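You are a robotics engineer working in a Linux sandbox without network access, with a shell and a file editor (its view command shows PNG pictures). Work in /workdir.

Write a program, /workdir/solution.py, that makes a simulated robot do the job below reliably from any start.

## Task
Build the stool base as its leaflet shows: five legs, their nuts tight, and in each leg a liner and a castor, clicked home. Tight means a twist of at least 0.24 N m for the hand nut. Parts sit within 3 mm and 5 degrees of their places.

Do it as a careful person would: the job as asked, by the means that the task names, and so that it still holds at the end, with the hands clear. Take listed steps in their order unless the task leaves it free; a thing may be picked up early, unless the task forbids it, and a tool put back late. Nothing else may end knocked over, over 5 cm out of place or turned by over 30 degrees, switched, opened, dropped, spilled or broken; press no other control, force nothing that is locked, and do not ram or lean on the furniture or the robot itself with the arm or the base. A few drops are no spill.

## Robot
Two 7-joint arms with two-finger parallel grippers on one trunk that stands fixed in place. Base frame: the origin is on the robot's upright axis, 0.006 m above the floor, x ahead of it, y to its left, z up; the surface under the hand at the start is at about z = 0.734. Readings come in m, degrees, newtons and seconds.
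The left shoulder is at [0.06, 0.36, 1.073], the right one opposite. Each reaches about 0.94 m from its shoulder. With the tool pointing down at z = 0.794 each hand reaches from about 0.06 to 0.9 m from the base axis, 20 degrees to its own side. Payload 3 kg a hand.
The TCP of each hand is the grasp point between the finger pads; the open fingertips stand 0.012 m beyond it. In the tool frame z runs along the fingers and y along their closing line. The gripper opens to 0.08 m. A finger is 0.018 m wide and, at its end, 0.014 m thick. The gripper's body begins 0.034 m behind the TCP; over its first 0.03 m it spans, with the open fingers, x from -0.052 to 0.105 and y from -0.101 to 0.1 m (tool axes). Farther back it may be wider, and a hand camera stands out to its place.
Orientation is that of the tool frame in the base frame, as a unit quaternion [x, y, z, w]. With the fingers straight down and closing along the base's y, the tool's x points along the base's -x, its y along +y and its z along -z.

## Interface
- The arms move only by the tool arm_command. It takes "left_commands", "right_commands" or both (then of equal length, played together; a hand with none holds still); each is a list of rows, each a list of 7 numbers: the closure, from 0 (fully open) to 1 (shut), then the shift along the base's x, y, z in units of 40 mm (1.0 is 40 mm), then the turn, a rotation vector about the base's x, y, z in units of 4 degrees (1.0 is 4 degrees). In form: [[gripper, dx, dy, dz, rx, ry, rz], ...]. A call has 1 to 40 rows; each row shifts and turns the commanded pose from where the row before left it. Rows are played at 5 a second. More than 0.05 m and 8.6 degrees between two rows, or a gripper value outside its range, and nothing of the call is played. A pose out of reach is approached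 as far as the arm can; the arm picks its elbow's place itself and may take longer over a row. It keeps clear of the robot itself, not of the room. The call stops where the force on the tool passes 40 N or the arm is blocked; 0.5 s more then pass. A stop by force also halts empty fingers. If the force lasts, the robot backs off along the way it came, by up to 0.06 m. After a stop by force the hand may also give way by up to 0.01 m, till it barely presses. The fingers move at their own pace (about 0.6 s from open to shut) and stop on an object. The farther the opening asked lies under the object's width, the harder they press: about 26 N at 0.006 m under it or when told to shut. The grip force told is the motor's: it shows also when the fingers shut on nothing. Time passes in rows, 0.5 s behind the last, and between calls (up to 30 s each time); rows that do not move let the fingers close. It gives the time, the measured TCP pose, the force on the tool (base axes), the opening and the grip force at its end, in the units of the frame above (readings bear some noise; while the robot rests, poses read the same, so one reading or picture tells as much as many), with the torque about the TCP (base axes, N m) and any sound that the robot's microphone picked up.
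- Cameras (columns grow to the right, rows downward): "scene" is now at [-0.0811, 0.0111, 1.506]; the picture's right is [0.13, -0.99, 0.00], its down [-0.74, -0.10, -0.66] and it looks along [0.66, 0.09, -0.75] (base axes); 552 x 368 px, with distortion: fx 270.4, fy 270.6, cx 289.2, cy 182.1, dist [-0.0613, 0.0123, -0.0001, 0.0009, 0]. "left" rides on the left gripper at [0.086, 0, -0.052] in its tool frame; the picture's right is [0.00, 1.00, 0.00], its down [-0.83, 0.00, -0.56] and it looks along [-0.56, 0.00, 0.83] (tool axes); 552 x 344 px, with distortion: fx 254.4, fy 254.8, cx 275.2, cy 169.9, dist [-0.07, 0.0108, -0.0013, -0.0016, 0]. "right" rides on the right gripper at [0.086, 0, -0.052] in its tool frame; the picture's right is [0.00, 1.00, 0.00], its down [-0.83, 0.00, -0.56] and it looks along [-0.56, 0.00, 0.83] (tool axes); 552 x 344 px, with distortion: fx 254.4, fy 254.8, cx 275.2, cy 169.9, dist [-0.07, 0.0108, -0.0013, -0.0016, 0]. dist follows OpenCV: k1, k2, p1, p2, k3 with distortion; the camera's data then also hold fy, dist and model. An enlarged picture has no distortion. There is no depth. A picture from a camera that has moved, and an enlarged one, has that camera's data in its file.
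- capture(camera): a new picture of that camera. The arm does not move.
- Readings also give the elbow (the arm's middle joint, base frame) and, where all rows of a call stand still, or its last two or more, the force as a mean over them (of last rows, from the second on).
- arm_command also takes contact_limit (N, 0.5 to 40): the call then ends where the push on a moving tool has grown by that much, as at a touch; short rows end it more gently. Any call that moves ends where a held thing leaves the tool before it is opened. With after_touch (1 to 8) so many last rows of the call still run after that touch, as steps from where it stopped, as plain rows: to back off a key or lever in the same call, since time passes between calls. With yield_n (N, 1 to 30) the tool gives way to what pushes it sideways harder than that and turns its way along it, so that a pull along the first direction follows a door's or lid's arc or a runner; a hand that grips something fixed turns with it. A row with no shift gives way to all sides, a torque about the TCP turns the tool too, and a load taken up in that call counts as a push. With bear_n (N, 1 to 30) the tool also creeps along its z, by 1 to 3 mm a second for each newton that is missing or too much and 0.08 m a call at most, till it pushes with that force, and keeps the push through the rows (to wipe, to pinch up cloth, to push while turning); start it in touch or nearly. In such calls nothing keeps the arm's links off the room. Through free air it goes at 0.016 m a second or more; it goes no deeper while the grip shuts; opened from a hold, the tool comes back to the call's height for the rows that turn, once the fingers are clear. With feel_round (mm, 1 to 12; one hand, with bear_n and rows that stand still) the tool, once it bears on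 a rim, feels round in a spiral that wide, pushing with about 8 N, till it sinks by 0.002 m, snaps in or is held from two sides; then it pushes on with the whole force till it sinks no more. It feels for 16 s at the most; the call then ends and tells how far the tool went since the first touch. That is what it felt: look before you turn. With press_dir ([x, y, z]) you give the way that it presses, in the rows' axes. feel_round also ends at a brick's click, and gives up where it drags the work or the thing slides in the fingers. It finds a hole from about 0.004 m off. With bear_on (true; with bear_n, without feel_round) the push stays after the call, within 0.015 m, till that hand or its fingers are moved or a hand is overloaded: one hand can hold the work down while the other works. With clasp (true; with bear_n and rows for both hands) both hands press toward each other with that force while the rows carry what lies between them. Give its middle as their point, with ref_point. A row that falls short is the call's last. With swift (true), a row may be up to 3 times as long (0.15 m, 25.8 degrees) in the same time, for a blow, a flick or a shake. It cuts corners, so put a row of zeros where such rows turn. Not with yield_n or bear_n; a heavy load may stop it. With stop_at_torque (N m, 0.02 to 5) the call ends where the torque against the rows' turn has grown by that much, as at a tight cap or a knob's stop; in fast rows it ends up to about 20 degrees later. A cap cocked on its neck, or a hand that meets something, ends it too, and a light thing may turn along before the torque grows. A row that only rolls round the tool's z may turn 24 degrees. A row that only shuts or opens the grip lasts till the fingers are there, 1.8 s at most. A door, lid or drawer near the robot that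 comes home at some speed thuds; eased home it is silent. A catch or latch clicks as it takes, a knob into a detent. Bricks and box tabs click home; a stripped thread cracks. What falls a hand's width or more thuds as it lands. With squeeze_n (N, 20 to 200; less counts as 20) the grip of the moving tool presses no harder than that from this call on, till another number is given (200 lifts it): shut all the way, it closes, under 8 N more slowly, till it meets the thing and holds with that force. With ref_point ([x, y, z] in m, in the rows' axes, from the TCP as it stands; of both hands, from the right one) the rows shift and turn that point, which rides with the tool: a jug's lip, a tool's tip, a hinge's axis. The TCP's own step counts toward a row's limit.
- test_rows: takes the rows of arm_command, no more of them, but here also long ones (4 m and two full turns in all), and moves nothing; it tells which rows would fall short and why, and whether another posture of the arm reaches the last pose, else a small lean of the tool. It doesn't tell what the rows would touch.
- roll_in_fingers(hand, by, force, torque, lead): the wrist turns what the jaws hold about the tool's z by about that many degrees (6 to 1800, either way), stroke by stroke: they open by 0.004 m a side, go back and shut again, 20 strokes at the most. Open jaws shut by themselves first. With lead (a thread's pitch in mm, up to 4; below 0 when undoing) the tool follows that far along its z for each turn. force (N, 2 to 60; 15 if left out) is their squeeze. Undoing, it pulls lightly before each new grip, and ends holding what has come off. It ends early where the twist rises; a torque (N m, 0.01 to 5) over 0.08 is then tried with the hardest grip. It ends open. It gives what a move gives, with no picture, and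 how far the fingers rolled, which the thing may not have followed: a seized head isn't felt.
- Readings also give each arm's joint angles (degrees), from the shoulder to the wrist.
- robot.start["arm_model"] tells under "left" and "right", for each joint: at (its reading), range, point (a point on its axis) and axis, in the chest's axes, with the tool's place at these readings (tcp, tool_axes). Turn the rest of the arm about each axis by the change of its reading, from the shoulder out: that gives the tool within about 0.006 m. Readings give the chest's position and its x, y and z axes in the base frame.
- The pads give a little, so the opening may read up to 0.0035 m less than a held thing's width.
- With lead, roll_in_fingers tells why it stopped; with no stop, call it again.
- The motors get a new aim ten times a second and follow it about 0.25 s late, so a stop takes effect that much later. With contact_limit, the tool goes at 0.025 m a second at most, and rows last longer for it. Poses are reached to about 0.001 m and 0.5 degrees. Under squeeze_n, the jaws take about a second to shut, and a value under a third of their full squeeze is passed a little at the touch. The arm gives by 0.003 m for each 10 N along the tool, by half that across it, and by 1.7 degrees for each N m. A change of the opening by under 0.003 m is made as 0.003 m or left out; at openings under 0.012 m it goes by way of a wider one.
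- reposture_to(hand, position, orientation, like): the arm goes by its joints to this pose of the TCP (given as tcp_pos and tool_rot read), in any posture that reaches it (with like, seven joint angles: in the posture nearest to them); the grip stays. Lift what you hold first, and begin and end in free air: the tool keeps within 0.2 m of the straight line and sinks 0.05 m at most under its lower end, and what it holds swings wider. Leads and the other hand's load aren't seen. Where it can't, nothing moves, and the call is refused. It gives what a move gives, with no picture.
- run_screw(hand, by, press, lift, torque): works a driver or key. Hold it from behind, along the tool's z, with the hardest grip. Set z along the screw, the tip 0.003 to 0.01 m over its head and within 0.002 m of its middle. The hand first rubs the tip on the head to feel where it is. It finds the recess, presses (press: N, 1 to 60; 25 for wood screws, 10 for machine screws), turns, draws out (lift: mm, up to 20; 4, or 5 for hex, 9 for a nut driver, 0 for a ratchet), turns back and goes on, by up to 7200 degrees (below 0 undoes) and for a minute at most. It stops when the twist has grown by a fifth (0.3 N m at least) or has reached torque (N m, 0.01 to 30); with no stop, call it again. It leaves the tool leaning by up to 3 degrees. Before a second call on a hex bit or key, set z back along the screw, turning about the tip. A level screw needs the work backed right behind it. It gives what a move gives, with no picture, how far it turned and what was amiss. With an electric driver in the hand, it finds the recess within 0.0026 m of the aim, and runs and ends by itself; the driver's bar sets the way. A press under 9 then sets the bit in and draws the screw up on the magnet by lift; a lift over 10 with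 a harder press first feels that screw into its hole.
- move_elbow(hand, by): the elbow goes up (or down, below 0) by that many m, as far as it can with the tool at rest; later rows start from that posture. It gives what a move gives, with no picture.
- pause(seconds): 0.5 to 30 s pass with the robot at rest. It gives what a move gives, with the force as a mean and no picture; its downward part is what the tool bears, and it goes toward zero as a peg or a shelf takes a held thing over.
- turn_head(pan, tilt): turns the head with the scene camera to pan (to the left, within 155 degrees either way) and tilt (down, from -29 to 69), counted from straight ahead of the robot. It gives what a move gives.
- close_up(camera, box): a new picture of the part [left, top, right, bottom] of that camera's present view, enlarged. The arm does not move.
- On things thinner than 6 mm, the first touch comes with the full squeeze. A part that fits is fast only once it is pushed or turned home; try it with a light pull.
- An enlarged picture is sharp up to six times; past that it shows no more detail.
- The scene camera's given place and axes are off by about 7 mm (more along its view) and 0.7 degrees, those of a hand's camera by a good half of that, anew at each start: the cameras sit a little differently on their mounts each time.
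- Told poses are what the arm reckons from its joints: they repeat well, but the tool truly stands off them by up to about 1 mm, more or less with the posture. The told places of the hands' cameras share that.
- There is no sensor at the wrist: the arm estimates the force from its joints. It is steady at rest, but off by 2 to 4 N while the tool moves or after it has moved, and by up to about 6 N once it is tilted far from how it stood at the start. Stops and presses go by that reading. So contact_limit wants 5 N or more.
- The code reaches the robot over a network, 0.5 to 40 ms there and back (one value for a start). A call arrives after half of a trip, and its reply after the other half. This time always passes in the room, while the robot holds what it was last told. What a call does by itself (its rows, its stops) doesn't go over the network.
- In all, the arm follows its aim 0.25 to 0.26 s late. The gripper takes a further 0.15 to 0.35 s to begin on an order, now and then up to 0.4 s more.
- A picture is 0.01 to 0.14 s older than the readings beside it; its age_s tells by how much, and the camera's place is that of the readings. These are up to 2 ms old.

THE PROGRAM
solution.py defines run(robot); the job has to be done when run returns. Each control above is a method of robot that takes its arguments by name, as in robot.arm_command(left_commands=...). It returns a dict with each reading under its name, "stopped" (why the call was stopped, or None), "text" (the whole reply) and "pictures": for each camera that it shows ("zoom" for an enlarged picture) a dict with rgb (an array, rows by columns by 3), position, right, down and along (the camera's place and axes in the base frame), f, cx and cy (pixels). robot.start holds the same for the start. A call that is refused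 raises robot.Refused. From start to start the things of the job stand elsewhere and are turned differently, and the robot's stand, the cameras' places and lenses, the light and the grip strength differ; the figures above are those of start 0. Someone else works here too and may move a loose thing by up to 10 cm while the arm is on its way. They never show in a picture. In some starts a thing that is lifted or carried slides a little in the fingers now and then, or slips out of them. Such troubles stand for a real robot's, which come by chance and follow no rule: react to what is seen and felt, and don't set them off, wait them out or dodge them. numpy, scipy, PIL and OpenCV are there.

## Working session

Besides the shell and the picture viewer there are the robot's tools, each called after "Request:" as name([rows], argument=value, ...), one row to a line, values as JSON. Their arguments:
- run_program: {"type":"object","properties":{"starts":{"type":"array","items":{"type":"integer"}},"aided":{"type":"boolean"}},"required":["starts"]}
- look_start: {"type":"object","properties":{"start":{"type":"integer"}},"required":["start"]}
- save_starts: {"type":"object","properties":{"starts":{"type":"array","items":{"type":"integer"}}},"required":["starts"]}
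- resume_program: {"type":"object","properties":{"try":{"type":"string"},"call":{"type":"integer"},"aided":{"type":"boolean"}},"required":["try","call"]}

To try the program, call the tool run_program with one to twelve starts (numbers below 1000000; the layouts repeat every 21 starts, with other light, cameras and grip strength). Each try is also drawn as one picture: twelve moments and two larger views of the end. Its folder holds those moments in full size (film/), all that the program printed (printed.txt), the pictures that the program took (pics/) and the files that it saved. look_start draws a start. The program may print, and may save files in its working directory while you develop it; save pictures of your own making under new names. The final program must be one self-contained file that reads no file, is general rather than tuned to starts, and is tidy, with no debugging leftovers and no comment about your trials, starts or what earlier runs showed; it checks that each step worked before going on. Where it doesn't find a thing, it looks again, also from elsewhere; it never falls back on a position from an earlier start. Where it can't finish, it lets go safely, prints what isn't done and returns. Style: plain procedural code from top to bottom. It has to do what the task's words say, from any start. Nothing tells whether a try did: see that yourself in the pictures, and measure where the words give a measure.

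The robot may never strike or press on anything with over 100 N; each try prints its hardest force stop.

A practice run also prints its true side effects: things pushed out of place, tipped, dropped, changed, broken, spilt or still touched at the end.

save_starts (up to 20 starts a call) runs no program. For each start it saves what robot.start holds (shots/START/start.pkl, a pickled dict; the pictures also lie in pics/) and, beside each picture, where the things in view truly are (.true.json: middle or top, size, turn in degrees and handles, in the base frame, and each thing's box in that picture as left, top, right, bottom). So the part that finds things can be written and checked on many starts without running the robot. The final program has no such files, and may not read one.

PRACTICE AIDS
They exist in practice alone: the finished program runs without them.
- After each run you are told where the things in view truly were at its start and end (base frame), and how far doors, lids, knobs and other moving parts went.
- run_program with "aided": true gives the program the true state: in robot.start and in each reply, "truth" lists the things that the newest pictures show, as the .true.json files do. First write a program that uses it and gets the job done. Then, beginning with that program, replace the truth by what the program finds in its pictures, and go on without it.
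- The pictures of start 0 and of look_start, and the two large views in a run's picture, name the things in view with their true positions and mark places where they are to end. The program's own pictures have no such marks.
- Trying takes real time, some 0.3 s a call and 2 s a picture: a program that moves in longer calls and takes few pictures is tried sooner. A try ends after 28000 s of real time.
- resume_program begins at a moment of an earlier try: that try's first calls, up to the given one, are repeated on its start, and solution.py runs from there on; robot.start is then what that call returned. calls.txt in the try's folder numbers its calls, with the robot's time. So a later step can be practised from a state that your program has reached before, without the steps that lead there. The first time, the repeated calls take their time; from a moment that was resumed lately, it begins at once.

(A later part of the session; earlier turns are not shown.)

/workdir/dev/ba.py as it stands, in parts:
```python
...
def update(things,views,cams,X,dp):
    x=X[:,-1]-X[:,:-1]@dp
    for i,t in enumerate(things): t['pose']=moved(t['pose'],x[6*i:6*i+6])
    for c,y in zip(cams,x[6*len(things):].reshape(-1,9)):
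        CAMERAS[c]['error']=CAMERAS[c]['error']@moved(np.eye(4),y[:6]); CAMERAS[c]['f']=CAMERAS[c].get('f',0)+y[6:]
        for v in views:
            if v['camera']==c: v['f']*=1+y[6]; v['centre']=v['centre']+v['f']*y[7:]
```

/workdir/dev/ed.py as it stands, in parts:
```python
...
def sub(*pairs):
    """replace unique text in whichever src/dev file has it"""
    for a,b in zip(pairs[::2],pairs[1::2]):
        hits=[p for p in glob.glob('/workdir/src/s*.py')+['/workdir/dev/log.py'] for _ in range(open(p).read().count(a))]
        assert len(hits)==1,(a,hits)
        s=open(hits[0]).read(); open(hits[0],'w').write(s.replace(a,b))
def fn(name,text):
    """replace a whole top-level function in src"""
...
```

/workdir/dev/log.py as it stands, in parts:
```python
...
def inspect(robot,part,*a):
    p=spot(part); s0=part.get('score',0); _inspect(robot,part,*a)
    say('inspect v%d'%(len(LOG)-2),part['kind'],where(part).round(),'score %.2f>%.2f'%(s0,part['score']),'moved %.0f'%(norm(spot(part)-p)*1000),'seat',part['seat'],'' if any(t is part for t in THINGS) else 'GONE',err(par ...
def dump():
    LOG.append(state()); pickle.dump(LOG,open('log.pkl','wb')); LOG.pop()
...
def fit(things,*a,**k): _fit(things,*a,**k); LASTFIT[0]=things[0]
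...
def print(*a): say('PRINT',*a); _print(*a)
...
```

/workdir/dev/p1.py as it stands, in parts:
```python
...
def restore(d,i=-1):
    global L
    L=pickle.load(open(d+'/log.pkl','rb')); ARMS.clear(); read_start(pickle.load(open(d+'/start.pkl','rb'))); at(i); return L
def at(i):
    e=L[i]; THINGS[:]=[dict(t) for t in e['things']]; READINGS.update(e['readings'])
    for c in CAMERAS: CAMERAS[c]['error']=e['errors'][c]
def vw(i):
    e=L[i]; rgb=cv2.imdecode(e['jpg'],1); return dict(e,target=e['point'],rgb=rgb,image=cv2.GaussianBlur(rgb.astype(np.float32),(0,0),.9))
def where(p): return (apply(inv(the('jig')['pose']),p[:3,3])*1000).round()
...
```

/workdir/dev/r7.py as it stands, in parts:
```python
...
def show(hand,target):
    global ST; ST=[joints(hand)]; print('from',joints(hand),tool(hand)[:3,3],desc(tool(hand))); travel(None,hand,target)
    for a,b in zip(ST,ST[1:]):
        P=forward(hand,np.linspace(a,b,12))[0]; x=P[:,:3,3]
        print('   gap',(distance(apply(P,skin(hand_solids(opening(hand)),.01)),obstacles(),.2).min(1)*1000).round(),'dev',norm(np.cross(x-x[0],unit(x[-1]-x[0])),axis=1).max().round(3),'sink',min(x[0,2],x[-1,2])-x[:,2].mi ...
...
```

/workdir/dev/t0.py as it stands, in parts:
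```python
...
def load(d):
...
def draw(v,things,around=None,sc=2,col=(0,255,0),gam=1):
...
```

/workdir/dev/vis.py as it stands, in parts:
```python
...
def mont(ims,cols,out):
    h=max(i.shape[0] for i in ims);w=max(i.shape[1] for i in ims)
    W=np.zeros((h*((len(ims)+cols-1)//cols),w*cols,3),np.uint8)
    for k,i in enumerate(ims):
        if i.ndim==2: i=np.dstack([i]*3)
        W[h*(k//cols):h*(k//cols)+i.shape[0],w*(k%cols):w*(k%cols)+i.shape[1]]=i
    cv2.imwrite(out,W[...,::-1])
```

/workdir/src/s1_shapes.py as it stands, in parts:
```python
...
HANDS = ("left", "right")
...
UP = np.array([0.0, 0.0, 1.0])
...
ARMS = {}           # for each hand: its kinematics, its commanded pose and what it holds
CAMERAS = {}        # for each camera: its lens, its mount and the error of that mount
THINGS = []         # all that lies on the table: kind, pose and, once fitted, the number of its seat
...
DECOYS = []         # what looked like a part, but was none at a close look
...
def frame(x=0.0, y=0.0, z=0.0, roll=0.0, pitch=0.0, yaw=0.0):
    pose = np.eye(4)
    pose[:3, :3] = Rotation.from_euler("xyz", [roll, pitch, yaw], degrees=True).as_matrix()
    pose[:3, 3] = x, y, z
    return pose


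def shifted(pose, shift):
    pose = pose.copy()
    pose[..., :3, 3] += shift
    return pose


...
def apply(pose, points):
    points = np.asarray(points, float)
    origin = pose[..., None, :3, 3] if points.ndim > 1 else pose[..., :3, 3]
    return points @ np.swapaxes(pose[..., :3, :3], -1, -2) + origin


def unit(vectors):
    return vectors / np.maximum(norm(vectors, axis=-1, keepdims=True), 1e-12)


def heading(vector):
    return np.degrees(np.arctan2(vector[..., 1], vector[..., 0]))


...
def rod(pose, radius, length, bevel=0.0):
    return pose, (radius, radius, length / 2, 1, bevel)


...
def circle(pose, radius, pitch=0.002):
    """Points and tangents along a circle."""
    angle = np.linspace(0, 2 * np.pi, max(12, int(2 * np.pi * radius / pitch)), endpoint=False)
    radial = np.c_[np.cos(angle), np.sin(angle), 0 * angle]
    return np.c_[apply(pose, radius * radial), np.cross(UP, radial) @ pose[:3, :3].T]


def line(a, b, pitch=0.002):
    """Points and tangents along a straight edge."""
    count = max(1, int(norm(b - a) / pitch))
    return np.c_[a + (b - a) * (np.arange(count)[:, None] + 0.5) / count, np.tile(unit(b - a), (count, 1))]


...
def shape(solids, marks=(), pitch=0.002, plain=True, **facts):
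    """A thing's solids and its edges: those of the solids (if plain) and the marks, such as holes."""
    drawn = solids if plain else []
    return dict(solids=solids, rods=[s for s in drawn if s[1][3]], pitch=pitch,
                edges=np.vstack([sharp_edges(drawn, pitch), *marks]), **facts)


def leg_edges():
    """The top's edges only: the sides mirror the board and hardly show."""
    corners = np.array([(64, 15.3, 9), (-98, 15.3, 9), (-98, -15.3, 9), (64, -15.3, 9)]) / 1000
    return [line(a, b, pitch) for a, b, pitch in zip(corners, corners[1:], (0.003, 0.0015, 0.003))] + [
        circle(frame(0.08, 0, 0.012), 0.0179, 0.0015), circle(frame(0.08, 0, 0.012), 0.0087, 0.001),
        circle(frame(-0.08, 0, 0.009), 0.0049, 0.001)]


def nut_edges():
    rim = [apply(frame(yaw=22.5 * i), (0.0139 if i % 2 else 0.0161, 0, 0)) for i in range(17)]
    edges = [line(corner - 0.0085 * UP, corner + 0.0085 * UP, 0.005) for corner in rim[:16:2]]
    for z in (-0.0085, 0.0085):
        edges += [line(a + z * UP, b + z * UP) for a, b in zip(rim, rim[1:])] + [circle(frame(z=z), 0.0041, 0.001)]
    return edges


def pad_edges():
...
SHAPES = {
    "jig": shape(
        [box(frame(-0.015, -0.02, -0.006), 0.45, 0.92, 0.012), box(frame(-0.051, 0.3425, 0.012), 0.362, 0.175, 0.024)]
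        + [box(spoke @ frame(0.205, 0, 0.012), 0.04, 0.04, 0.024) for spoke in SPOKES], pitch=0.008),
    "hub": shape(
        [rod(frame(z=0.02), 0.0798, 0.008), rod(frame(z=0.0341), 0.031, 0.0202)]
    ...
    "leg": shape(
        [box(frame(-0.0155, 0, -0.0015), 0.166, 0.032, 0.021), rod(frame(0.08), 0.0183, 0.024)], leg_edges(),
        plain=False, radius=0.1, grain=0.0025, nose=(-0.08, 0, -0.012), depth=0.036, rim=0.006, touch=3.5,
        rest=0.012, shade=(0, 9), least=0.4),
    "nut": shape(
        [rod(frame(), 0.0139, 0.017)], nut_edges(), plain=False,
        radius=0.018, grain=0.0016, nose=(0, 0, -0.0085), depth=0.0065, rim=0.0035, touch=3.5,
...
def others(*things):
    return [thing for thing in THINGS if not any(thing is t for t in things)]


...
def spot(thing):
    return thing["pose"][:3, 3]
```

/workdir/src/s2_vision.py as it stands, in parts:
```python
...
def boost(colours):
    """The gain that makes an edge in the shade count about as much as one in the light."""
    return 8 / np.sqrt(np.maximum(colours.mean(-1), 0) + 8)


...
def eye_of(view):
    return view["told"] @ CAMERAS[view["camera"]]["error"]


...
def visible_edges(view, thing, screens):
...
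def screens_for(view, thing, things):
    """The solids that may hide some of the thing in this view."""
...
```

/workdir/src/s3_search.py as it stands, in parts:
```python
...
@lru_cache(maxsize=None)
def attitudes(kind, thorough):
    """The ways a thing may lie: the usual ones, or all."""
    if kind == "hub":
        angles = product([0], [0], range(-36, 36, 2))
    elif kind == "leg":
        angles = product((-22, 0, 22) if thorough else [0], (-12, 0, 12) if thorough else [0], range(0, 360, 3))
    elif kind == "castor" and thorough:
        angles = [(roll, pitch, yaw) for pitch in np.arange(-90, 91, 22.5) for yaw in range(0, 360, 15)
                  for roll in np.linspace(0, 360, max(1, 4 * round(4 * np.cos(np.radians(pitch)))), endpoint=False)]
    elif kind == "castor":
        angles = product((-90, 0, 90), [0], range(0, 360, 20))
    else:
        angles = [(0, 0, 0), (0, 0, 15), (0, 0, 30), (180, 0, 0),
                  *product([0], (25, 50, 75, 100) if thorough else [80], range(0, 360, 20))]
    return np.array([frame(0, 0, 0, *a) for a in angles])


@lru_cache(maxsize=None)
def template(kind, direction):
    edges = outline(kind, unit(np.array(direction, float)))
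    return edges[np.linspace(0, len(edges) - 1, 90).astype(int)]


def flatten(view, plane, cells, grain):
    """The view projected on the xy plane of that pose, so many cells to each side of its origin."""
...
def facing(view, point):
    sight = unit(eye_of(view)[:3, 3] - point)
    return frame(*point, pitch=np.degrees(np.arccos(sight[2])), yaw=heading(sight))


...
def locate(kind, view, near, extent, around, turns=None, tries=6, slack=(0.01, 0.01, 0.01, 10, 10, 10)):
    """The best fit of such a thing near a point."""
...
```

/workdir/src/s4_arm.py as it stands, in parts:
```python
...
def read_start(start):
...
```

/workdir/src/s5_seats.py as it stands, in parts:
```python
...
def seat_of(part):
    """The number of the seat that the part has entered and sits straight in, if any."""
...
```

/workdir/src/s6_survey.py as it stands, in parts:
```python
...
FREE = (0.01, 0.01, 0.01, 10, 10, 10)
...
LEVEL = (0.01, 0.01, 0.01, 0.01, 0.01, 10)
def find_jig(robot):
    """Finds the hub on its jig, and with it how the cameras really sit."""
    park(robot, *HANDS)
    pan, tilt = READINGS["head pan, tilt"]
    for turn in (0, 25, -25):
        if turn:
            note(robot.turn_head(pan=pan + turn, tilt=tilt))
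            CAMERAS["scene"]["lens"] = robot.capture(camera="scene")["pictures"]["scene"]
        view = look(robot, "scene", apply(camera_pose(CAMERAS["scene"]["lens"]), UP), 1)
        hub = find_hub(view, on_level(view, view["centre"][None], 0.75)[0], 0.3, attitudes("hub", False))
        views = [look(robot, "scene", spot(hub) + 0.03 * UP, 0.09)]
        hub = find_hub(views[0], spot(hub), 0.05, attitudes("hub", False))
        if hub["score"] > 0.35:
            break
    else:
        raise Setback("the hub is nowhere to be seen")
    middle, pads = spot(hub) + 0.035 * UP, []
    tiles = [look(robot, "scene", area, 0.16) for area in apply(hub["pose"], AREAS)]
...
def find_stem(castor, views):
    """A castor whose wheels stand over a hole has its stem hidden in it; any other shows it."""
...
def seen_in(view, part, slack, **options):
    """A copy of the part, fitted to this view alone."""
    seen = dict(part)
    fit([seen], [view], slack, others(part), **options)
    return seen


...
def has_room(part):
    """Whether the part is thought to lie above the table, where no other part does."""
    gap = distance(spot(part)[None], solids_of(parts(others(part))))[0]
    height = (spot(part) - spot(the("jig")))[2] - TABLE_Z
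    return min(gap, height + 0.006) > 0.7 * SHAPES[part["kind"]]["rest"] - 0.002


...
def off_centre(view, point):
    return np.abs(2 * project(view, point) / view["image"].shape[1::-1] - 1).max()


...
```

View /tmp/a.png

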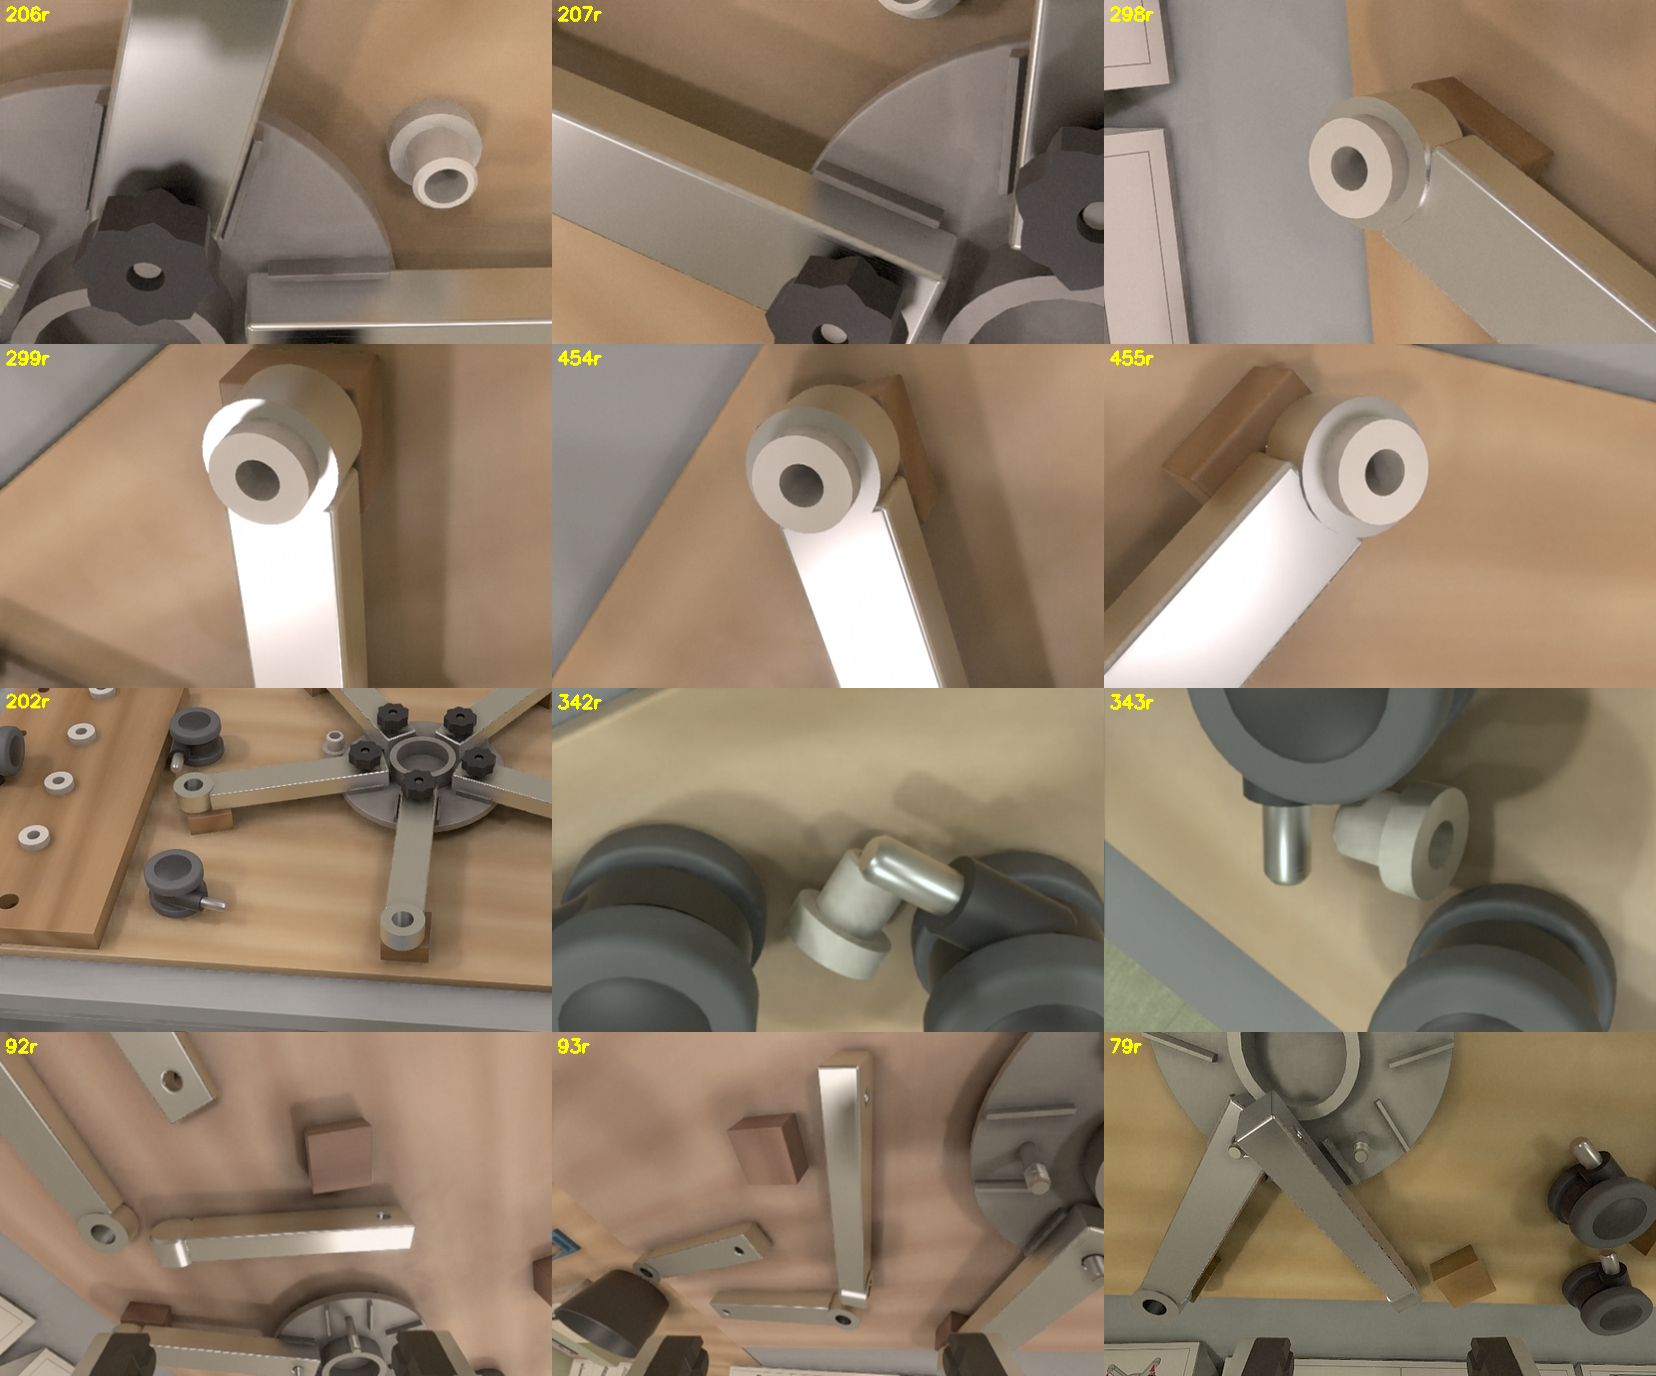

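```bash
cd /workdir/dev; cp -r ../src ../src_bak_028; cat > q.py <<'E'
import sys,re; sys.argv=['x']
exec(open('p1.py').read())
S=[]
for r,i in (('3020',342),('3021',247),('3023',626),('3024',725),('3022',1178)):
    L=restore('../runs/028_start'+r); at(i); V=[vw(i),vw(i+1)]; it=iter(V)
    part=min([t for t in THINGS if t['kind']=='liner'],key=lambda t:norm(spot(t)-L[i]['point']))
    def look_closely(*a): return next(it)
    inspect(None,part,False); S.append((part,V,others(part),{c:CAMERAS[c]['error'] for c in CAMERAS})); print(part['score'])
def mk(zc,rt,rs,zt,rh,rf):
    SHAPES['liner'].update(shape([rod(frame(), rf, 0.008), rod(frame(z=(zc-.004)/2), rs, -.004-zc)],[circle(frame(z=z), rh, 0.001) for z in (0.004, zt)]+[circle(frame(z=zt),rt,.001)],pitch=.001))
from scipy.optimize import minimize
def f(x,show=False):
    mk(*(x/1000)); s=[]; ims=[]
    for p,V,A,E in S:
        for c in E: CAMERAS[c]['error']=E[c]
        t=dict(p); fit([t],V,FREE,A,(.001,.001)); s.append(t['score'])
        if show: ims+=[draw(v,[t],A,sc=2)[172:516,276:828] for v in V]
    if show: print(np.array(s)); mont(ims[:9],3,'/tmp/a.png')
    return -np.mean(s)
x0=np.array([-17.5,6.8,8,-20,5.6,13])
r=minimize(f,x0,method='Nelder-Mead',options=dict(initial_simplex=np.vstack([x0,x0+.4*np.eye(6)]),maxfev=200)); f(r.x,1); print(r.x,r.fun)
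E
python3 q.py
```

```text
0.49518251373735983
0.6266846997406251
0.6586389731733435
0.65256819760055
0.7546552825445492
[0.49 0.63 0.68 0.72 0.75]
[-18.76   6.97   8.74 -20.03   5.77  13.06] -0.6522369636162936
```

View /tmp/a.png

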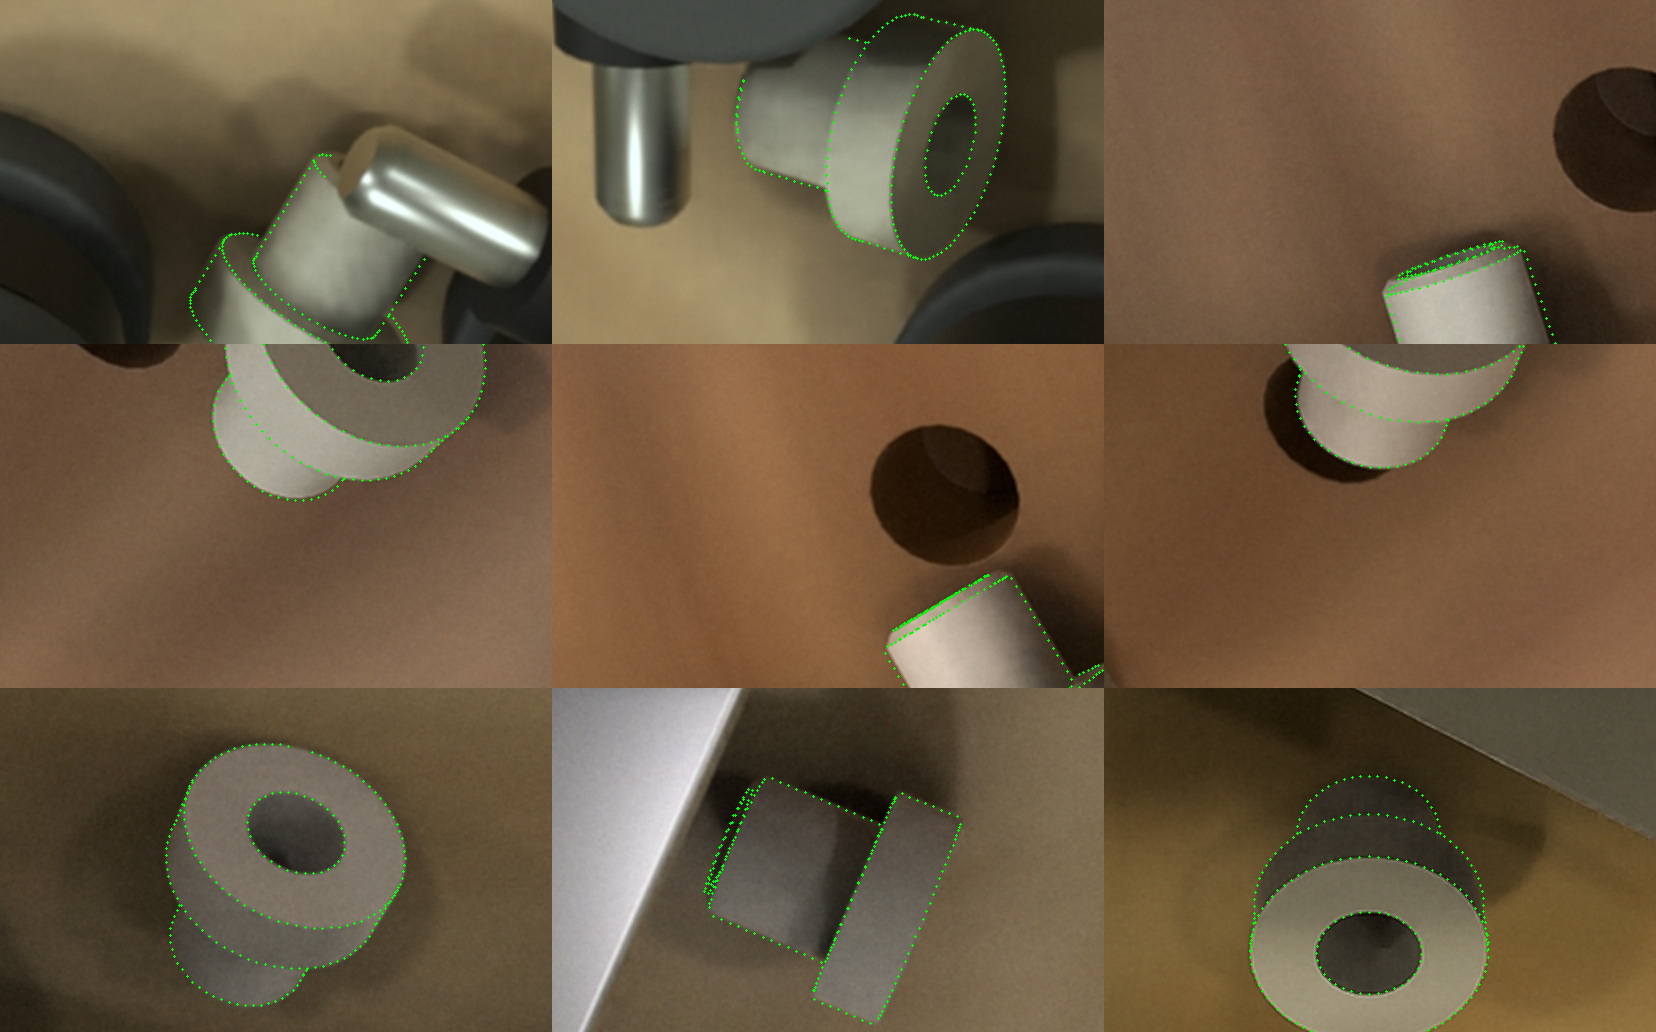

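```bash
cd /workdir/dev; cat ed.py; cat > e20.py <<'E'
from ed import *
fn('leg_edges','''def leg_edges():
    """The lower edges show only from the side and from below; from above, the sides mirror the board."""
    edges = []
    for end, side, level, boss, radius in (-98, 15.3, 9, 0.012, 0.0179), (-98.3, 15.8, -12, -0.012, 0.0181):
        corners = np.array([(64, side, level), (end, side, level), (end, -side, level), (64, -side, level)]) / 1000
        edges += [line(a, b, pitch) for a, b, pitch in zip(corners, corners[1:], (0.003, 0.0015, 0.003))]
        edges += [circle(frame(0.08, 0, boss), radius, 0.0015), circle(frame(-0.08, 0, level / 1000), 0.0049, 0.001)]
    return edges + [circle(frame(0.08, 0, 0.012), 0.0087, 0.001)] + [
        line(corner, corner + 0.0205 * UP, 0.0015) for corner in corners[1:3]]
''')
fn('nut_edges','''def nut_edges():
    """A star knob on a round collar."""
    rim = [apply(frame(yaw=22.5 * i), (0.0139 if i % 2 else 0.0161, 0, 0)) for i in range(17)]
    edges = [line(corner - 0.0035 * UP, corner + 0.0085 * UP, 0.004) for corner in rim[:16:2]]
    edges += [line(a + z * UP, b + z * UP) for a, b in zip(rim, rim[1:]) for z in (-0.0035, 0.0085)]
    edges += [circle(frame(z=z), 0.009) for z in (-0.0085, -0.0035)]
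    return edges + [circle(frame(z=z), 0.0041, 0.001) for z in (-0.0085, 0.0085)]
''')
sub('''[rod(frame(), 0.0139, 0.017)], nut_edges(), plain=False,''','''[rod(frame(z=0.0025), 0.0139, 0.012), rod(frame(z=-0.006), 0.009, 0.005)], nut_edges(), plain=False,''')
E
python3 e20.py; cat h2.py
```

```text
import glob
def sub(*pairs):
    """replace unique text in whichever src/dev file has it"""
    for a,b in zip(pairs[::2],pairs[1::2]):
        hits=[p for p in glob.glob('/workdir/src/s*.py')+['/workdir/dev/log.py'] for _ in range(open(p).read().count(a))]
        assert len(hits)==1,(a,hits)
        s=open(hits[0]).read(); open(hits[0],'w').write(s.replace(a,b))
def fn(name,text):
    """replace a whole top-level function in src"""
    import re
    for p in glob.glob('/workdir/src/s*.py'):
        s=open(p).read(); m=re.search(r'^def '+name+r'\(.*?(?=^\n\n\S|\Z)',s,re.S|re.M)
        if m:
            new=text.strip('\n')+'\n' if text else ''
            open(p,'w').write(s[:m.start()]+new+s[m.end()+(0 if text else 2):]); return
    raise KeyError(name)
import sys,re; A=sys.argv[1:]; sys.argv=['x']
exec(open('p1.py').read())
R=[]; KN={'stool leg':'leg','hand nut':'nut'}
for d in sorted(sum((glob.glob('../runs/'+a+'*') for a in A),[])):
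    L=restore(d); n=9
    for l in open(d+'/out.txt'):
        m=re.search(r'PLAN \w+ \d (\w+).*-> (\w+)',l)
        if m: kind=m[1]; n=0
        m=re.search(r'hold v(\d+) score ([\d.]+) n\d+ \[(.*?)\].*err \[(.*?)\] tilt (\d+)/(\d+)',l)
        if not m or kind!='leg': continue
        n+=1; e0=np.array(m[4].split(),float)
        if n>1 or np.abs(e0).max()>15: continue
        i=int(m[1]); at(i); v=vw(i); part=min([t for t in THINGS if t['kind']==kind],key=lambda t:norm(spot(t)-L[i]['point']))
        h=v['camera']; ARMS[h].update(load=part,hold=inv(tool(h))@part['pose']); look=lambda *a:v
        measure_hold(None,h); T=min([x for x in v['truth'] if KN.get(x['name'])==kind],key=lambda x:norm(x['centre']-spot(part)))
        R.append(np.r_[e0,1000*(spot(part)-T['centre'])]); np.abs(R[-1]).max()>2.6 and print(d[8:],i,R[-1].round(1),m[3],m[2],'%.2f'%part['score'],m[6])
R=np.array(R); print(len(R),R.std(0).round(2),np.abs(R).max(0).round(1))
```

```bash
cd /workdir/dev; cat > e21.py <<'E'
from ed import *
fn('leg_edges','''def leg_edges():
    """The lower edges are tucked under a little: seen from above, the sides mirror the board and hardly show."""
    edges = [line(*np.array([(-0.098, y, -0.011), (-0.098, y, 0.008)])) for y in (-0.0153, 0.0153)]
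    for end, side, face, boss, radius in np.array([(-98, 15.3, 9, 12, 17.9), (-97.8, 15.8, -12, -12, 18.1)]) / 1000:
        corners = np.array([(0.064, side, face), (end, side, face), (end, -side, face), (0.064, -side, face)])
        edges += [line(a, b, pitch) for a, b, pitch in zip(corners, corners[1:], (0.003, 0.0015, 0.003))]
        edges += [circle(frame(0.08, 0, boss), radius, 0.0015), circle(frame(-0.08, 0, face), 0.0049, 0.001)]
    return edges + [circle(frame(0.08, 0, 0.012), 0.0087, 0.001)]
''')
sub('0.166, 0.032, 0.021','0.165, 0.032, 0.021')
fn('attitudes','''def attitudes(kind, thorough):
    """The ways a thing may lie: on a flat top, or all."""
    if kind == "hub":
        angles = product([0], [0], range(-36, 36, 2))
    elif kind == "leg" and thorough:
        angles = product((-90, -60, -30, 0, 30, 60, 90, 180), range(-28, 29, 7), range(0, 360, 4))
    elif kind == "leg":
        angles = product((0, 90), [0], range(0, 360, 3))
    elif kind == "castor" and thorough:
        angles = [(roll, pitch, yaw) for pitch in np.arange(-90, 91, 22.5) for yaw in range(0, 360, 15)
                  for roll in np.linspace(0, 360, max(1, 4 * round(4 * np.cos(np.radians(pitch)))), endpoint=False)]
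    elif kind == "castor":
        angles = product((-90, 0, 90), [0], range(0, 360, 20))
    else:
        angles = [*product([0], (0, 180), (0, 15, 30)),
                  *product([0], range(20, 180, 20) if thorough else [80], range(0, 360, 20))]
    return np.array([frame(0, 0, 0, *a) for a in angles])
''')
fn('search','''def unexplained(view, things):
    """The view with the edges marked that these things account for, so that a search passes over them."""
    edges = np.vstack([np.hstack(visible_edges(view, thing, screens_for(view, thing, things))) for thing in things])
    return dict(view, known=np.vstack([edges[:, :3] + step * edges[:, 3:] for step in (-0.002, 0.002)]))


def search(kind, view, plane, extent, turns):
    """Slides the thing's outline over a plane. Gives the match for each turn and cell, and the cells' places."""
    grain, eye = SHAPES[kind]["grain"], eye_of(view)[:3, 3]
    toward = np.rint(7 * unit(eye - plane[:3, 3]) @ turns[:, :3, :3]).astype(int)
    edges = np.array([template(kind, tuple(direction)) for direction in toward])
    poses, eye = inv(plane) @ shifted(turns, plane[:3, 3]), apply(inv(plane), eye)
    a, b = (apply(poses, edges[..., :3] + step * edges[..., 3:]) - eye for step in (0, 1e-4))
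    known = apply(inv(plane), view.get("known", np.zeros((0, 3)))) - eye
    a, b, known = ((eye[:2] - p[..., :2] * eye[2] / p[..., 2:]) / grain for p in (a, b, known))
    offsets, slants = np.rint(a).astype(int), np.rint(heading(b - a) / 22.5).astype(int) % 8
    cells, rim = int(extent / grain), np.abs(offsets).max()
    image, counts = flatten(view, plane, cells + rim, grain)
    counts[tuple(np.rint(known.clip(-cells - rim, cells + rim) + cells + rim).astype(int).T)] = False
    dx, dy = np.gradient(image, axis=(0, 1)) * boost(image)[..., None]
    slope = np.array([norm(dy * np.cos(t) - dx * np.sin(t), axis=2) for t in np.radians(22.5 * np.arange(8))])
    maps = np.maximum(slope - np.roll(slope, 4, 0), 0) / (slope.max(0) + 4) * cv2.erode(np.uint8(counts), None)
    windows = np.lib.stride_tricks.sliding_window_view(maps.astype(np.float32), (2 * cells + 1,) * 2, (1, 2))
    match = np.array([windows[s, o[:, 0] + rim, o[:, 1] + rim].mean(0) for s, o in zip(slants, offsets)])
    x, y = np.mgrid[-cells:cells + 1, -cells:cells + 1] * grain
    return match, apply(plane, np.stack([x, y, 0 * x], -1))


def best_turns(turns, scores, count):
    """The numbers of the best turns that differ clearly from each other."""
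    for _ in range(count):
        if scores.max() >= 0:
            yield scores.argmax()
            scores = np.where(norm(turns - turns[scores.argmax()], axis=(1, 2)) < 0.6, -1, scores)
''')
fn('locate','''def locate(kind, view, near, extent, around, turns, tries, slack):
    """The best fit of such a thing near a point."""
    plane = frame(*near) if kind in ("hub", "leg") else facing(view, near)
    match, places = search(kind, view, plane, extent, turns)
    guesses = [dict(kind=kind, pose=shifted(turns[i], places.reshape(-1, 3)[match[i].argmax()]))
               for i in best_turns(turns, match.max((1, 2)), tries)]
    for guess in guesses:
        fit([guess], [view], slack, around, (0.004, 0.003, 0.002, 0.0015))
    thing = max(guesses, key=evidence)
    fit([thing], [view], slack, around, (0.002, 0.0015, 0.001))
    return thing


def triangulate(kind, views, near, extent):
    """Poses of such a thing near a point, in any attitude, on which two views agree.

    Both are searched on one plane that runs along the line between the eyes: there they show it in the same row.
    """
    eye, other_eye = (eye_of(view)[:3, 3] for view in views)
    along, turns, plane = unit(other_eye - eye), attitudes(kind, True), frame(*near)
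    across = unit(np.cross(eye - near, along))
    plane[:3, :3] = np.c_[along, across, np.cross(along, across)]
    (first, places), (second, _) = (search(kind, view, plane, extent, turns) for view in views)
    both = first.max(1) + second.max(1)
    for i in best_turns(turns, both.max(1), 6):
        row = both[i].argmax()
        a, b = (places[match[i, :, row].argmax(), row] for match in (first, second))
        yield shifted(turns[i], eye + (a - eye) / max(1 + (a - b) @ along / norm(other_eye - eye), 0.3))
''')
fn('inspect','''def identify(part, views, spread):
    """Sets the part to the pose within that spread which fits the views best."""
    kind, around = part["kind"], others(part)
    searched, poses = [unexplained(view, around) for view in views], [part["pose"]]
    for level in (0, -0.03, 0.03) if spread > 0.03 else [0]:
        poses += triangulate(kind, searched, spot(part) + level * UP, spread + 0.005)
    twins = {"leg": [frame(yaw=180), frame(roll=180), frame(pitch=180)], "nut": [frame(yaw=15), frame(yaw=30)]}
    guesses = [dict(part, pose=pose) for pose in poses]
    for guess in guesses:
        fit([guess], views, FREE, around, (0.007, 0.005, 0.003, 0.002, 0.0015))
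    guesses = [dict(part, pose=guess["pose"] @ turn) for guess in sorted(guesses, key=evidence)[-3:]
               for turn in [frame(), *twins.get(kind, [])]]
    for guess in guesses:
        fit([guess], views, FREE, around, (0.005, 0.003, 0.002, 0.001, 0.001))
    part.update(max(guesses, key=evidence))
    if kind == "castor":
        find_stem(part, views)
    elif part["pose"][2, 2] > 0.96:
        level = dict(part, pose=frame(*spot(part), yaw=heading(part["pose"][:3, 0])))
        fit([level], views, LEVEL, around, (0.003, 0.002, 0.001, 0.001))
        if level["score"] > part["score"] - 0.04:
            part.update(level)


def inspect(robot, part, follow=True):
    """Measures the part from two sides, once more if it turns up far off. Unless both show it, it is struck off."""
    model, spread, views, before = SHAPES[part["kind"]], part.pop("spread", 0.02), [], dict(part)
    for _ in range(2):
        views.append(look_closely(robot, spot(part), model["radius"] + spread, part, views))
    identify(part, views, spread)
    expected = not before.get("new") and norm(spot(part) - spot(before)) < 0.005
    part.update(sure=True, new=False, seat=seat_of(part))
    strayed = max(off_centre(view, spot(part)) for view in views) > 0.7
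    singles = [seen_in(view, part, [0.0005] * 3 + [0.3] * 3, reaches=(0.0015, 0.001)) for view in views]
    score = min((single["score"] for single in singles if single["seen"] > 0.2 * part["seen"]), default=0)
    part["single"] = score
    if score < model["least"] * (0.6 if expected else 0.85) or not has_room(part) or strayed and not follow:
        THINGS[:] = others(part)
        DECOYS.append(before)
    elif strayed:
        part["new"] = True
        inspect(robot, part, False)
''')
sub('radius=0.1, grain=0.0025','radius=0.1, grain=0.0033')
E
python3 e21.py
cat > b0.py <<'E'
# collect inspection cases from logs into small pickles
import sys,re; sys.argv=['x']
exec(open('p1.py').read())
KN={'stool leg':'leg','hand nut':'nut','socket liner':'liner','new castor':'castor'}
rng=np.random.default_rng(0); C=[]
for d in sorted(glob.glob('../runs/028*')+glob.glob('../runs/027*')):
    L=restore(d); T=open(d+'/out.txt').read().split('\n'); drop=None; done=[]
    for l in T:
        m=re.search(r'the (\w+) has slipped',l)
        if m: drop=m[1]
        m=re.search(r'inspect v(\d+) (\w+) .*score ([\d.]+)>([\d.]+) moved (\d+)',l)
        if not m: continue
        i,kind=int(m[1]),m[2]
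        if i>=2 and abs(L[i-2]['radius']-L[i]['radius'])<1e-9 and not any('inspect v%d '%(i-2) in x for x in T) and L[i-2]['camera']!='scene': i-=2
        if i in [x[0] for x in done]: continue
        at(i); part=min([t for t in THINGS if t['kind']==kind],key=lambda t:norm(spot(t)-L[i]['point']))
        tr=[x for j in range(i,min(i+12,len(L)-1)) for x in L[j]['truth'] or [] if KN.get(x['name'])==kind and max(L[k]['readings'][h+'_grip_force'] for h in HANDS for k in range(i,j+1))<10]
        tr=[x for x in tr if not any(t['kind']==kind and norm(spot(t)-x['centre'])<.016 for t in others(part))]
        x=min(tr,key=lambda x:norm(x['centre']-L[i]['point']),default=None)
        if x and norm(x['centre']-L[i]['point'])>.1: x=None
        tag='drop' if drop==kind else 'false' if not x else 'missed' if 'GONE' in l else 'odd' if 8<x['tilt'] and kind!='castor' else 'plain'
        if drop==kind: drop=None
        n=sum(a[1:]==(kind,tag) for a in done); done.append((i,kind,tag))
        if tag=='plain' and rng.uniform()>.07 or tag=='false' and rng.uniform()>.06 or tag in('missed','odd') and n>=3: continue
        C.append(dict(run=d,i=i,kind=kind,tag=tag,truth=x,L=L[i:i+2],old=float(m[4]),gone='GONE' in l))
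pickle.dump(C,open('cases.pkl','wb')); print(sorted(Counter((c['kind'],c['tag']) for c in C).items()))
E
cat > b1.py <<'E'
import sys,re; A=sys.argv[1:]; sys.argv=['x']
exec(open('p1.py').read())
MID=dict(castor=(0,0,-.0135),liner=(0,0,-.008),leg=(0,0,0),nut=(0,0,0)); ims=[]; OK={}
for n,c in enumerate(pickle.load(open('cases.pkl','rb'))):
    if not (c['kind'] in A and c['tag'] in A or str(n) in A): continue
    ARMS.clear(); read_start(pickle.load(open(c['run']+'/start.pkl','rb'))); L=c['L']; at(0); V=[vw(0),vw(1)]; it=iter(V); kind=c['kind']
    part=min([t for t in THINGS if t['kind']==kind],key=lambda t:norm(spot(t)-L[0]['point']))
    if c['tag']=='drop' or kind=='leg' and c['tag']!='plain': part['spread']=.06
    def look_closely(*a): return next(it)
    t=time.time(); inspect(None,part,False); x=c['truth']; tilt=np.degrees(np.arccos(part['pose'][2,2].clip(-1,1))); kept=any(t is part for t in THINGS)
    e=x and 1000*norm(apply(part['pose'],MID[kind])-x['centre']); good=bool(x and e<3.5 and abs(tilt-x['tilt'])<6 and kept or not x and not kept)
    OK.setdefault((kind,c['tag']),[]).append((good,part['single'],time.time()-t,e if good and x else np.nan))
    if not good or 'v' in A or str(n) in A:
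        print(n,c['run'][8:11]+c['run'][17:],c['i'],kind,c['tag'],'old %.2f%s'%(c['old'],' G'*c['gone']),'new %.2f/%.2f%s'%(part['score'],part['single'],' G'*(not kept)),x and 'off %.0f oc %.1f err %.1f tilt %.0f/%s'%(1000*norm(x['centre']-L[0]['point']),max(off_centre(v,x['centre']) for v in V),e,tilt,x['tilt']),flush=True)
        ims+=[draw(v,[part],sc=1,gam=.7) for v in V]
for k,v in OK.items(): v=np.array(v,float); print(k,'%d/%d'%(v[:,0].sum(),len(v)),'single',np.percentile(v[v[:,0]>0,1],[0,50,100]) if v[:,0].any() else '','%.0fs'%v[:,2].mean(),'err %.2f'%np.nanmean(np.r_[v[:,3],1]))
if ims: mont([cv2.resize(i,(414,258),interpolation=cv2.INTER_NEAREST) if 0 else i for i in ims[:12]],4 if len(ims)>6 else 2,'/tmp/a.png')
E
time python3 b0.py
```

```text
[(('castor', 'drop'), 16), (('castor', 'false'), 4), (('castor', 'missed'), 1), (('castor', 'plain'), 9), (('leg', 'drop'), 13), (('leg', 'false'), 10), (('leg', 'missed'), 11), (('leg', 'odd'), 5), (('leg', 'plain'), 6), (('liner', 'drop'), 10), (('liner', 'false'), 4), (('liner', 'missed'), 3), (('liner', 'odd'), 2), (('liner', 'plain'), 9), (('nut', 'drop'), 13), (('nut', 'false'), 35), (('nut', 'missed'), 8), (('nut', 'odd'), 13), (('nut', 'plain'), 15)]
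real	0m7.857s
user	0m4.076s
sys	0m2.123s
```

```bash
cd /workdir/dev; (timeout 570 python3 b1.py leg drop missed odd > /tmp/l.txt 2>&1 &  timeout 570 python3 b1.py nut liner drop missed odd plain false > /tmp/n.txt 2>&1; wait); cat /tmp/l.txt /tmp/n.txt
```

```text
33 0283016 92 leg drop old 0.25 G new 0.43/0.34 G off 24 oc 0.2 err 1.6 tilt 90/90
36 0283016 223 leg missed old 0.23 G new 0.37/0.37 off 55 oc 0.3 err 4.4 tilt 90/90
59 0283021 79 leg drop old 0.63 new 0.24/0.06 G off 37 oc 0.1 err 32.0 tilt 87/17
67 0283022 79 leg drop old 0.36 G new 0.42/0.41 off 35 oc 0.3 err 2.2 tilt 96/83
69 0283022 97 leg missed old 0.23 G new 0.53/0.40 off 44 oc 0.3 err 26.6 tilt 97/83
70 0283022 126 leg missed old 0.19 G new 0.38/0.37 off 51 oc 0.3 err 6.4 tilt 96/83
72 0283022 272 leg missed old 0.20 G new 0.33/0.32 G off 52 oc 0.3 err 11.3 tilt 96/83
94 0283023 95 leg missed old 0.22 G new 0.34/0.24 G off 89 oc 0.4 err 118.7 tilt 56/23
95 0283023 125 leg missed old 0.33 G new 0.31/0.08 G off 89 oc 0.7 err 21.4 tilt 138/23
96 0283023 149 leg missed old 0.32 G new 0.71/0.71 G off 89 oc 0.7 err 225.8 tilt 97/23
103 0283023 542 leg odd old 0.54 new 0.30/0.26 G off 47 oc 0.3 err 38.0 tilt 105/23
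('leg', 'missed') 4/11 single [0.41 0.54 0.63] 4s err 1.36
('leg', 'odd') 4/5 single [0.34 0.66 0.68] 4s err 1.14
('leg', 'drop') 10/13 single [0.58 0.63 0.72] 4s err 1.15
7 0271016 76 nut false old 0.48 new 0.47/0.41 None
8 0271016 149 nut drop old 0.52 new 0.51/0.64 None
10 0271016 203 nut missed old 0.23 G new 0.00/0.00 G off 45 oc 0.8 err 89.2 tilt 60/0
17 0273013 60 nut false old 0.71 new 0.71/0.69 None
29 02779 60 nut missed old 0.27 G new 0.21/0.07 G off 89 oc 1.4 err 97.1 tilt 60/0
41 0283016 555 nut missed old 0.39 G new 0.00/0.00 G off 52 oc 0.9 err 53.6 tilt 100/0
48 0283020 144 nut drop old 0.50 new 0.53/0.50 None
55 0283020 342 liner drop old 0.50 G new 0.49/0.43 G off 13 oc 0.3 err 1.0 tilt 75/75
57 0283020 454 liner missed old 0.57 G new 0.57/0.43 G off 18 oc 0.3 err 1.5 tilt 75/75
63 0283021 219 liner drop old 0.17 G new 0.72/0.69 G off 39 oc 0.7 err 1.2 tilt 0/0
78 0283022 517 nut missed old 0.34 G new 0.28/0.06 G off 98 oc 2.5 err 87.2 tilt 109/180
80 0283022 753 nut false old 0.37 new 0.53/0.65 None
81 0283022 835 nut missed old 0.37 G new 0.39/0.26 G off 98 oc 2.8 err 89.3 tilt 116/180
82 0283022 837 nut missed old 0.33 G new 0.31/0.10 G off 100 oc 2.9 err 84.6 tilt 78/180
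89 0283022 1107 nut false old 0.36 new 0.54/0.65 None
101 0283023 516 nut false old 0.62 new 0.58/0.58 None
102 0283023 540 nut drop old 0.34 G new 0.47/0.47 G off 56 oc 1.1 err 5.8 tilt 0/180
124 0283024 723 liner drop old 0.25 G new 0.66/0.59 G off 44 oc 0.6 err 0.6 tilt 74/75
135 0283025 206 liner drop old 0.21 G new 0.26/0.14 G off 52 oc 1.2 err 90.7 tilt 55/180
147 0283026 162 nut false old 0.42 new 0.40/0.61 None
152 0283027 60 nut missed old 0.35 G new 0.16/0.07 G off 69 oc 1.1 err 69.6 tilt 87/0
153 0283027 62 nut false old 0.66 new 0.65/0.66 None
156 0283027 149 nut drop old 0.67 new 0.61/0.59 G off 37 oc 1.0 err 0.6 tilt 24/24
163 0283028 58 nut false old 0.63 new 0.64/0.64 None
179 0283030 144 nut drop old 0.26 G new 0.64/0.64 G off 57 oc 0.8 err 0.5 tilt 180/180
('liner', 'plain') 9/9 single [0.8  0.86 0.87] 0s err 0.93
('nut', 'missed') 1/8 single [0.66 0.66 0.66] 1s err 0.84
('nut', 'false') 27/35 single [0.   0.08 0.24] 0s err 1.00
('nut', 'drop') 8/13 single [0.06 0.61 0.63] 1s err 0.88
('nut', 'plain') 15/15 single [0.55 0.63 0.71] 1s err 0.98
('liner', 'missed') 2/3 single [0.83 0.84 0.85] 1s err 0.76
('liner', 'drop') 6/10 single [0.56 0.68 0.86] 1s err 0.72
('nut', 'odd') 13/13 single [0.54 0.62 0.65] 1s err 0.64
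('liner', 'odd') 2/2 single [0.53 0.56 0.59] 0s err 0.83
('liner', 'false') 4/4 single [0.1  0.33 0.37] 0s err 1.00
```

```bash
cd /workdir/dev; python3 b1.py 33 36 59 67 69 103
```

```text
33 0283016 92 leg drop old 0.25 G new 0.43/0.34 G off 24 oc 0.2 err 1.6 tilt 90/90
36 0283016 223 leg missed old 0.23 G new 0.37/0.37 off 55 oc 0.3 err 4.4 tilt 90/90
59 0283021 79 leg drop old 0.63 new 0.24/0.06 G off 37 oc 0.1 err 32.0 tilt 87/17
67 0283022 79 leg drop old 0.36 G new 0.42/0.41 off 35 oc 0.3 err 2.2 tilt 96/83
69 0283022 97 leg missed old 0.23 G new 0.53/0.40 off 44 oc 0.3 err 26.6 tilt 97/83
103 0283023 542 leg odd old 0.54 new 0.30/0.26 G off 47 oc 0.3 err 38.0 tilt 105/23
('leg', 'drop') 0/3 single  4s err 1.00
('leg', 'missed') 0/2 single  4s err 1.00
('leg', 'odd') 0/1 single  4s err 1.00
```

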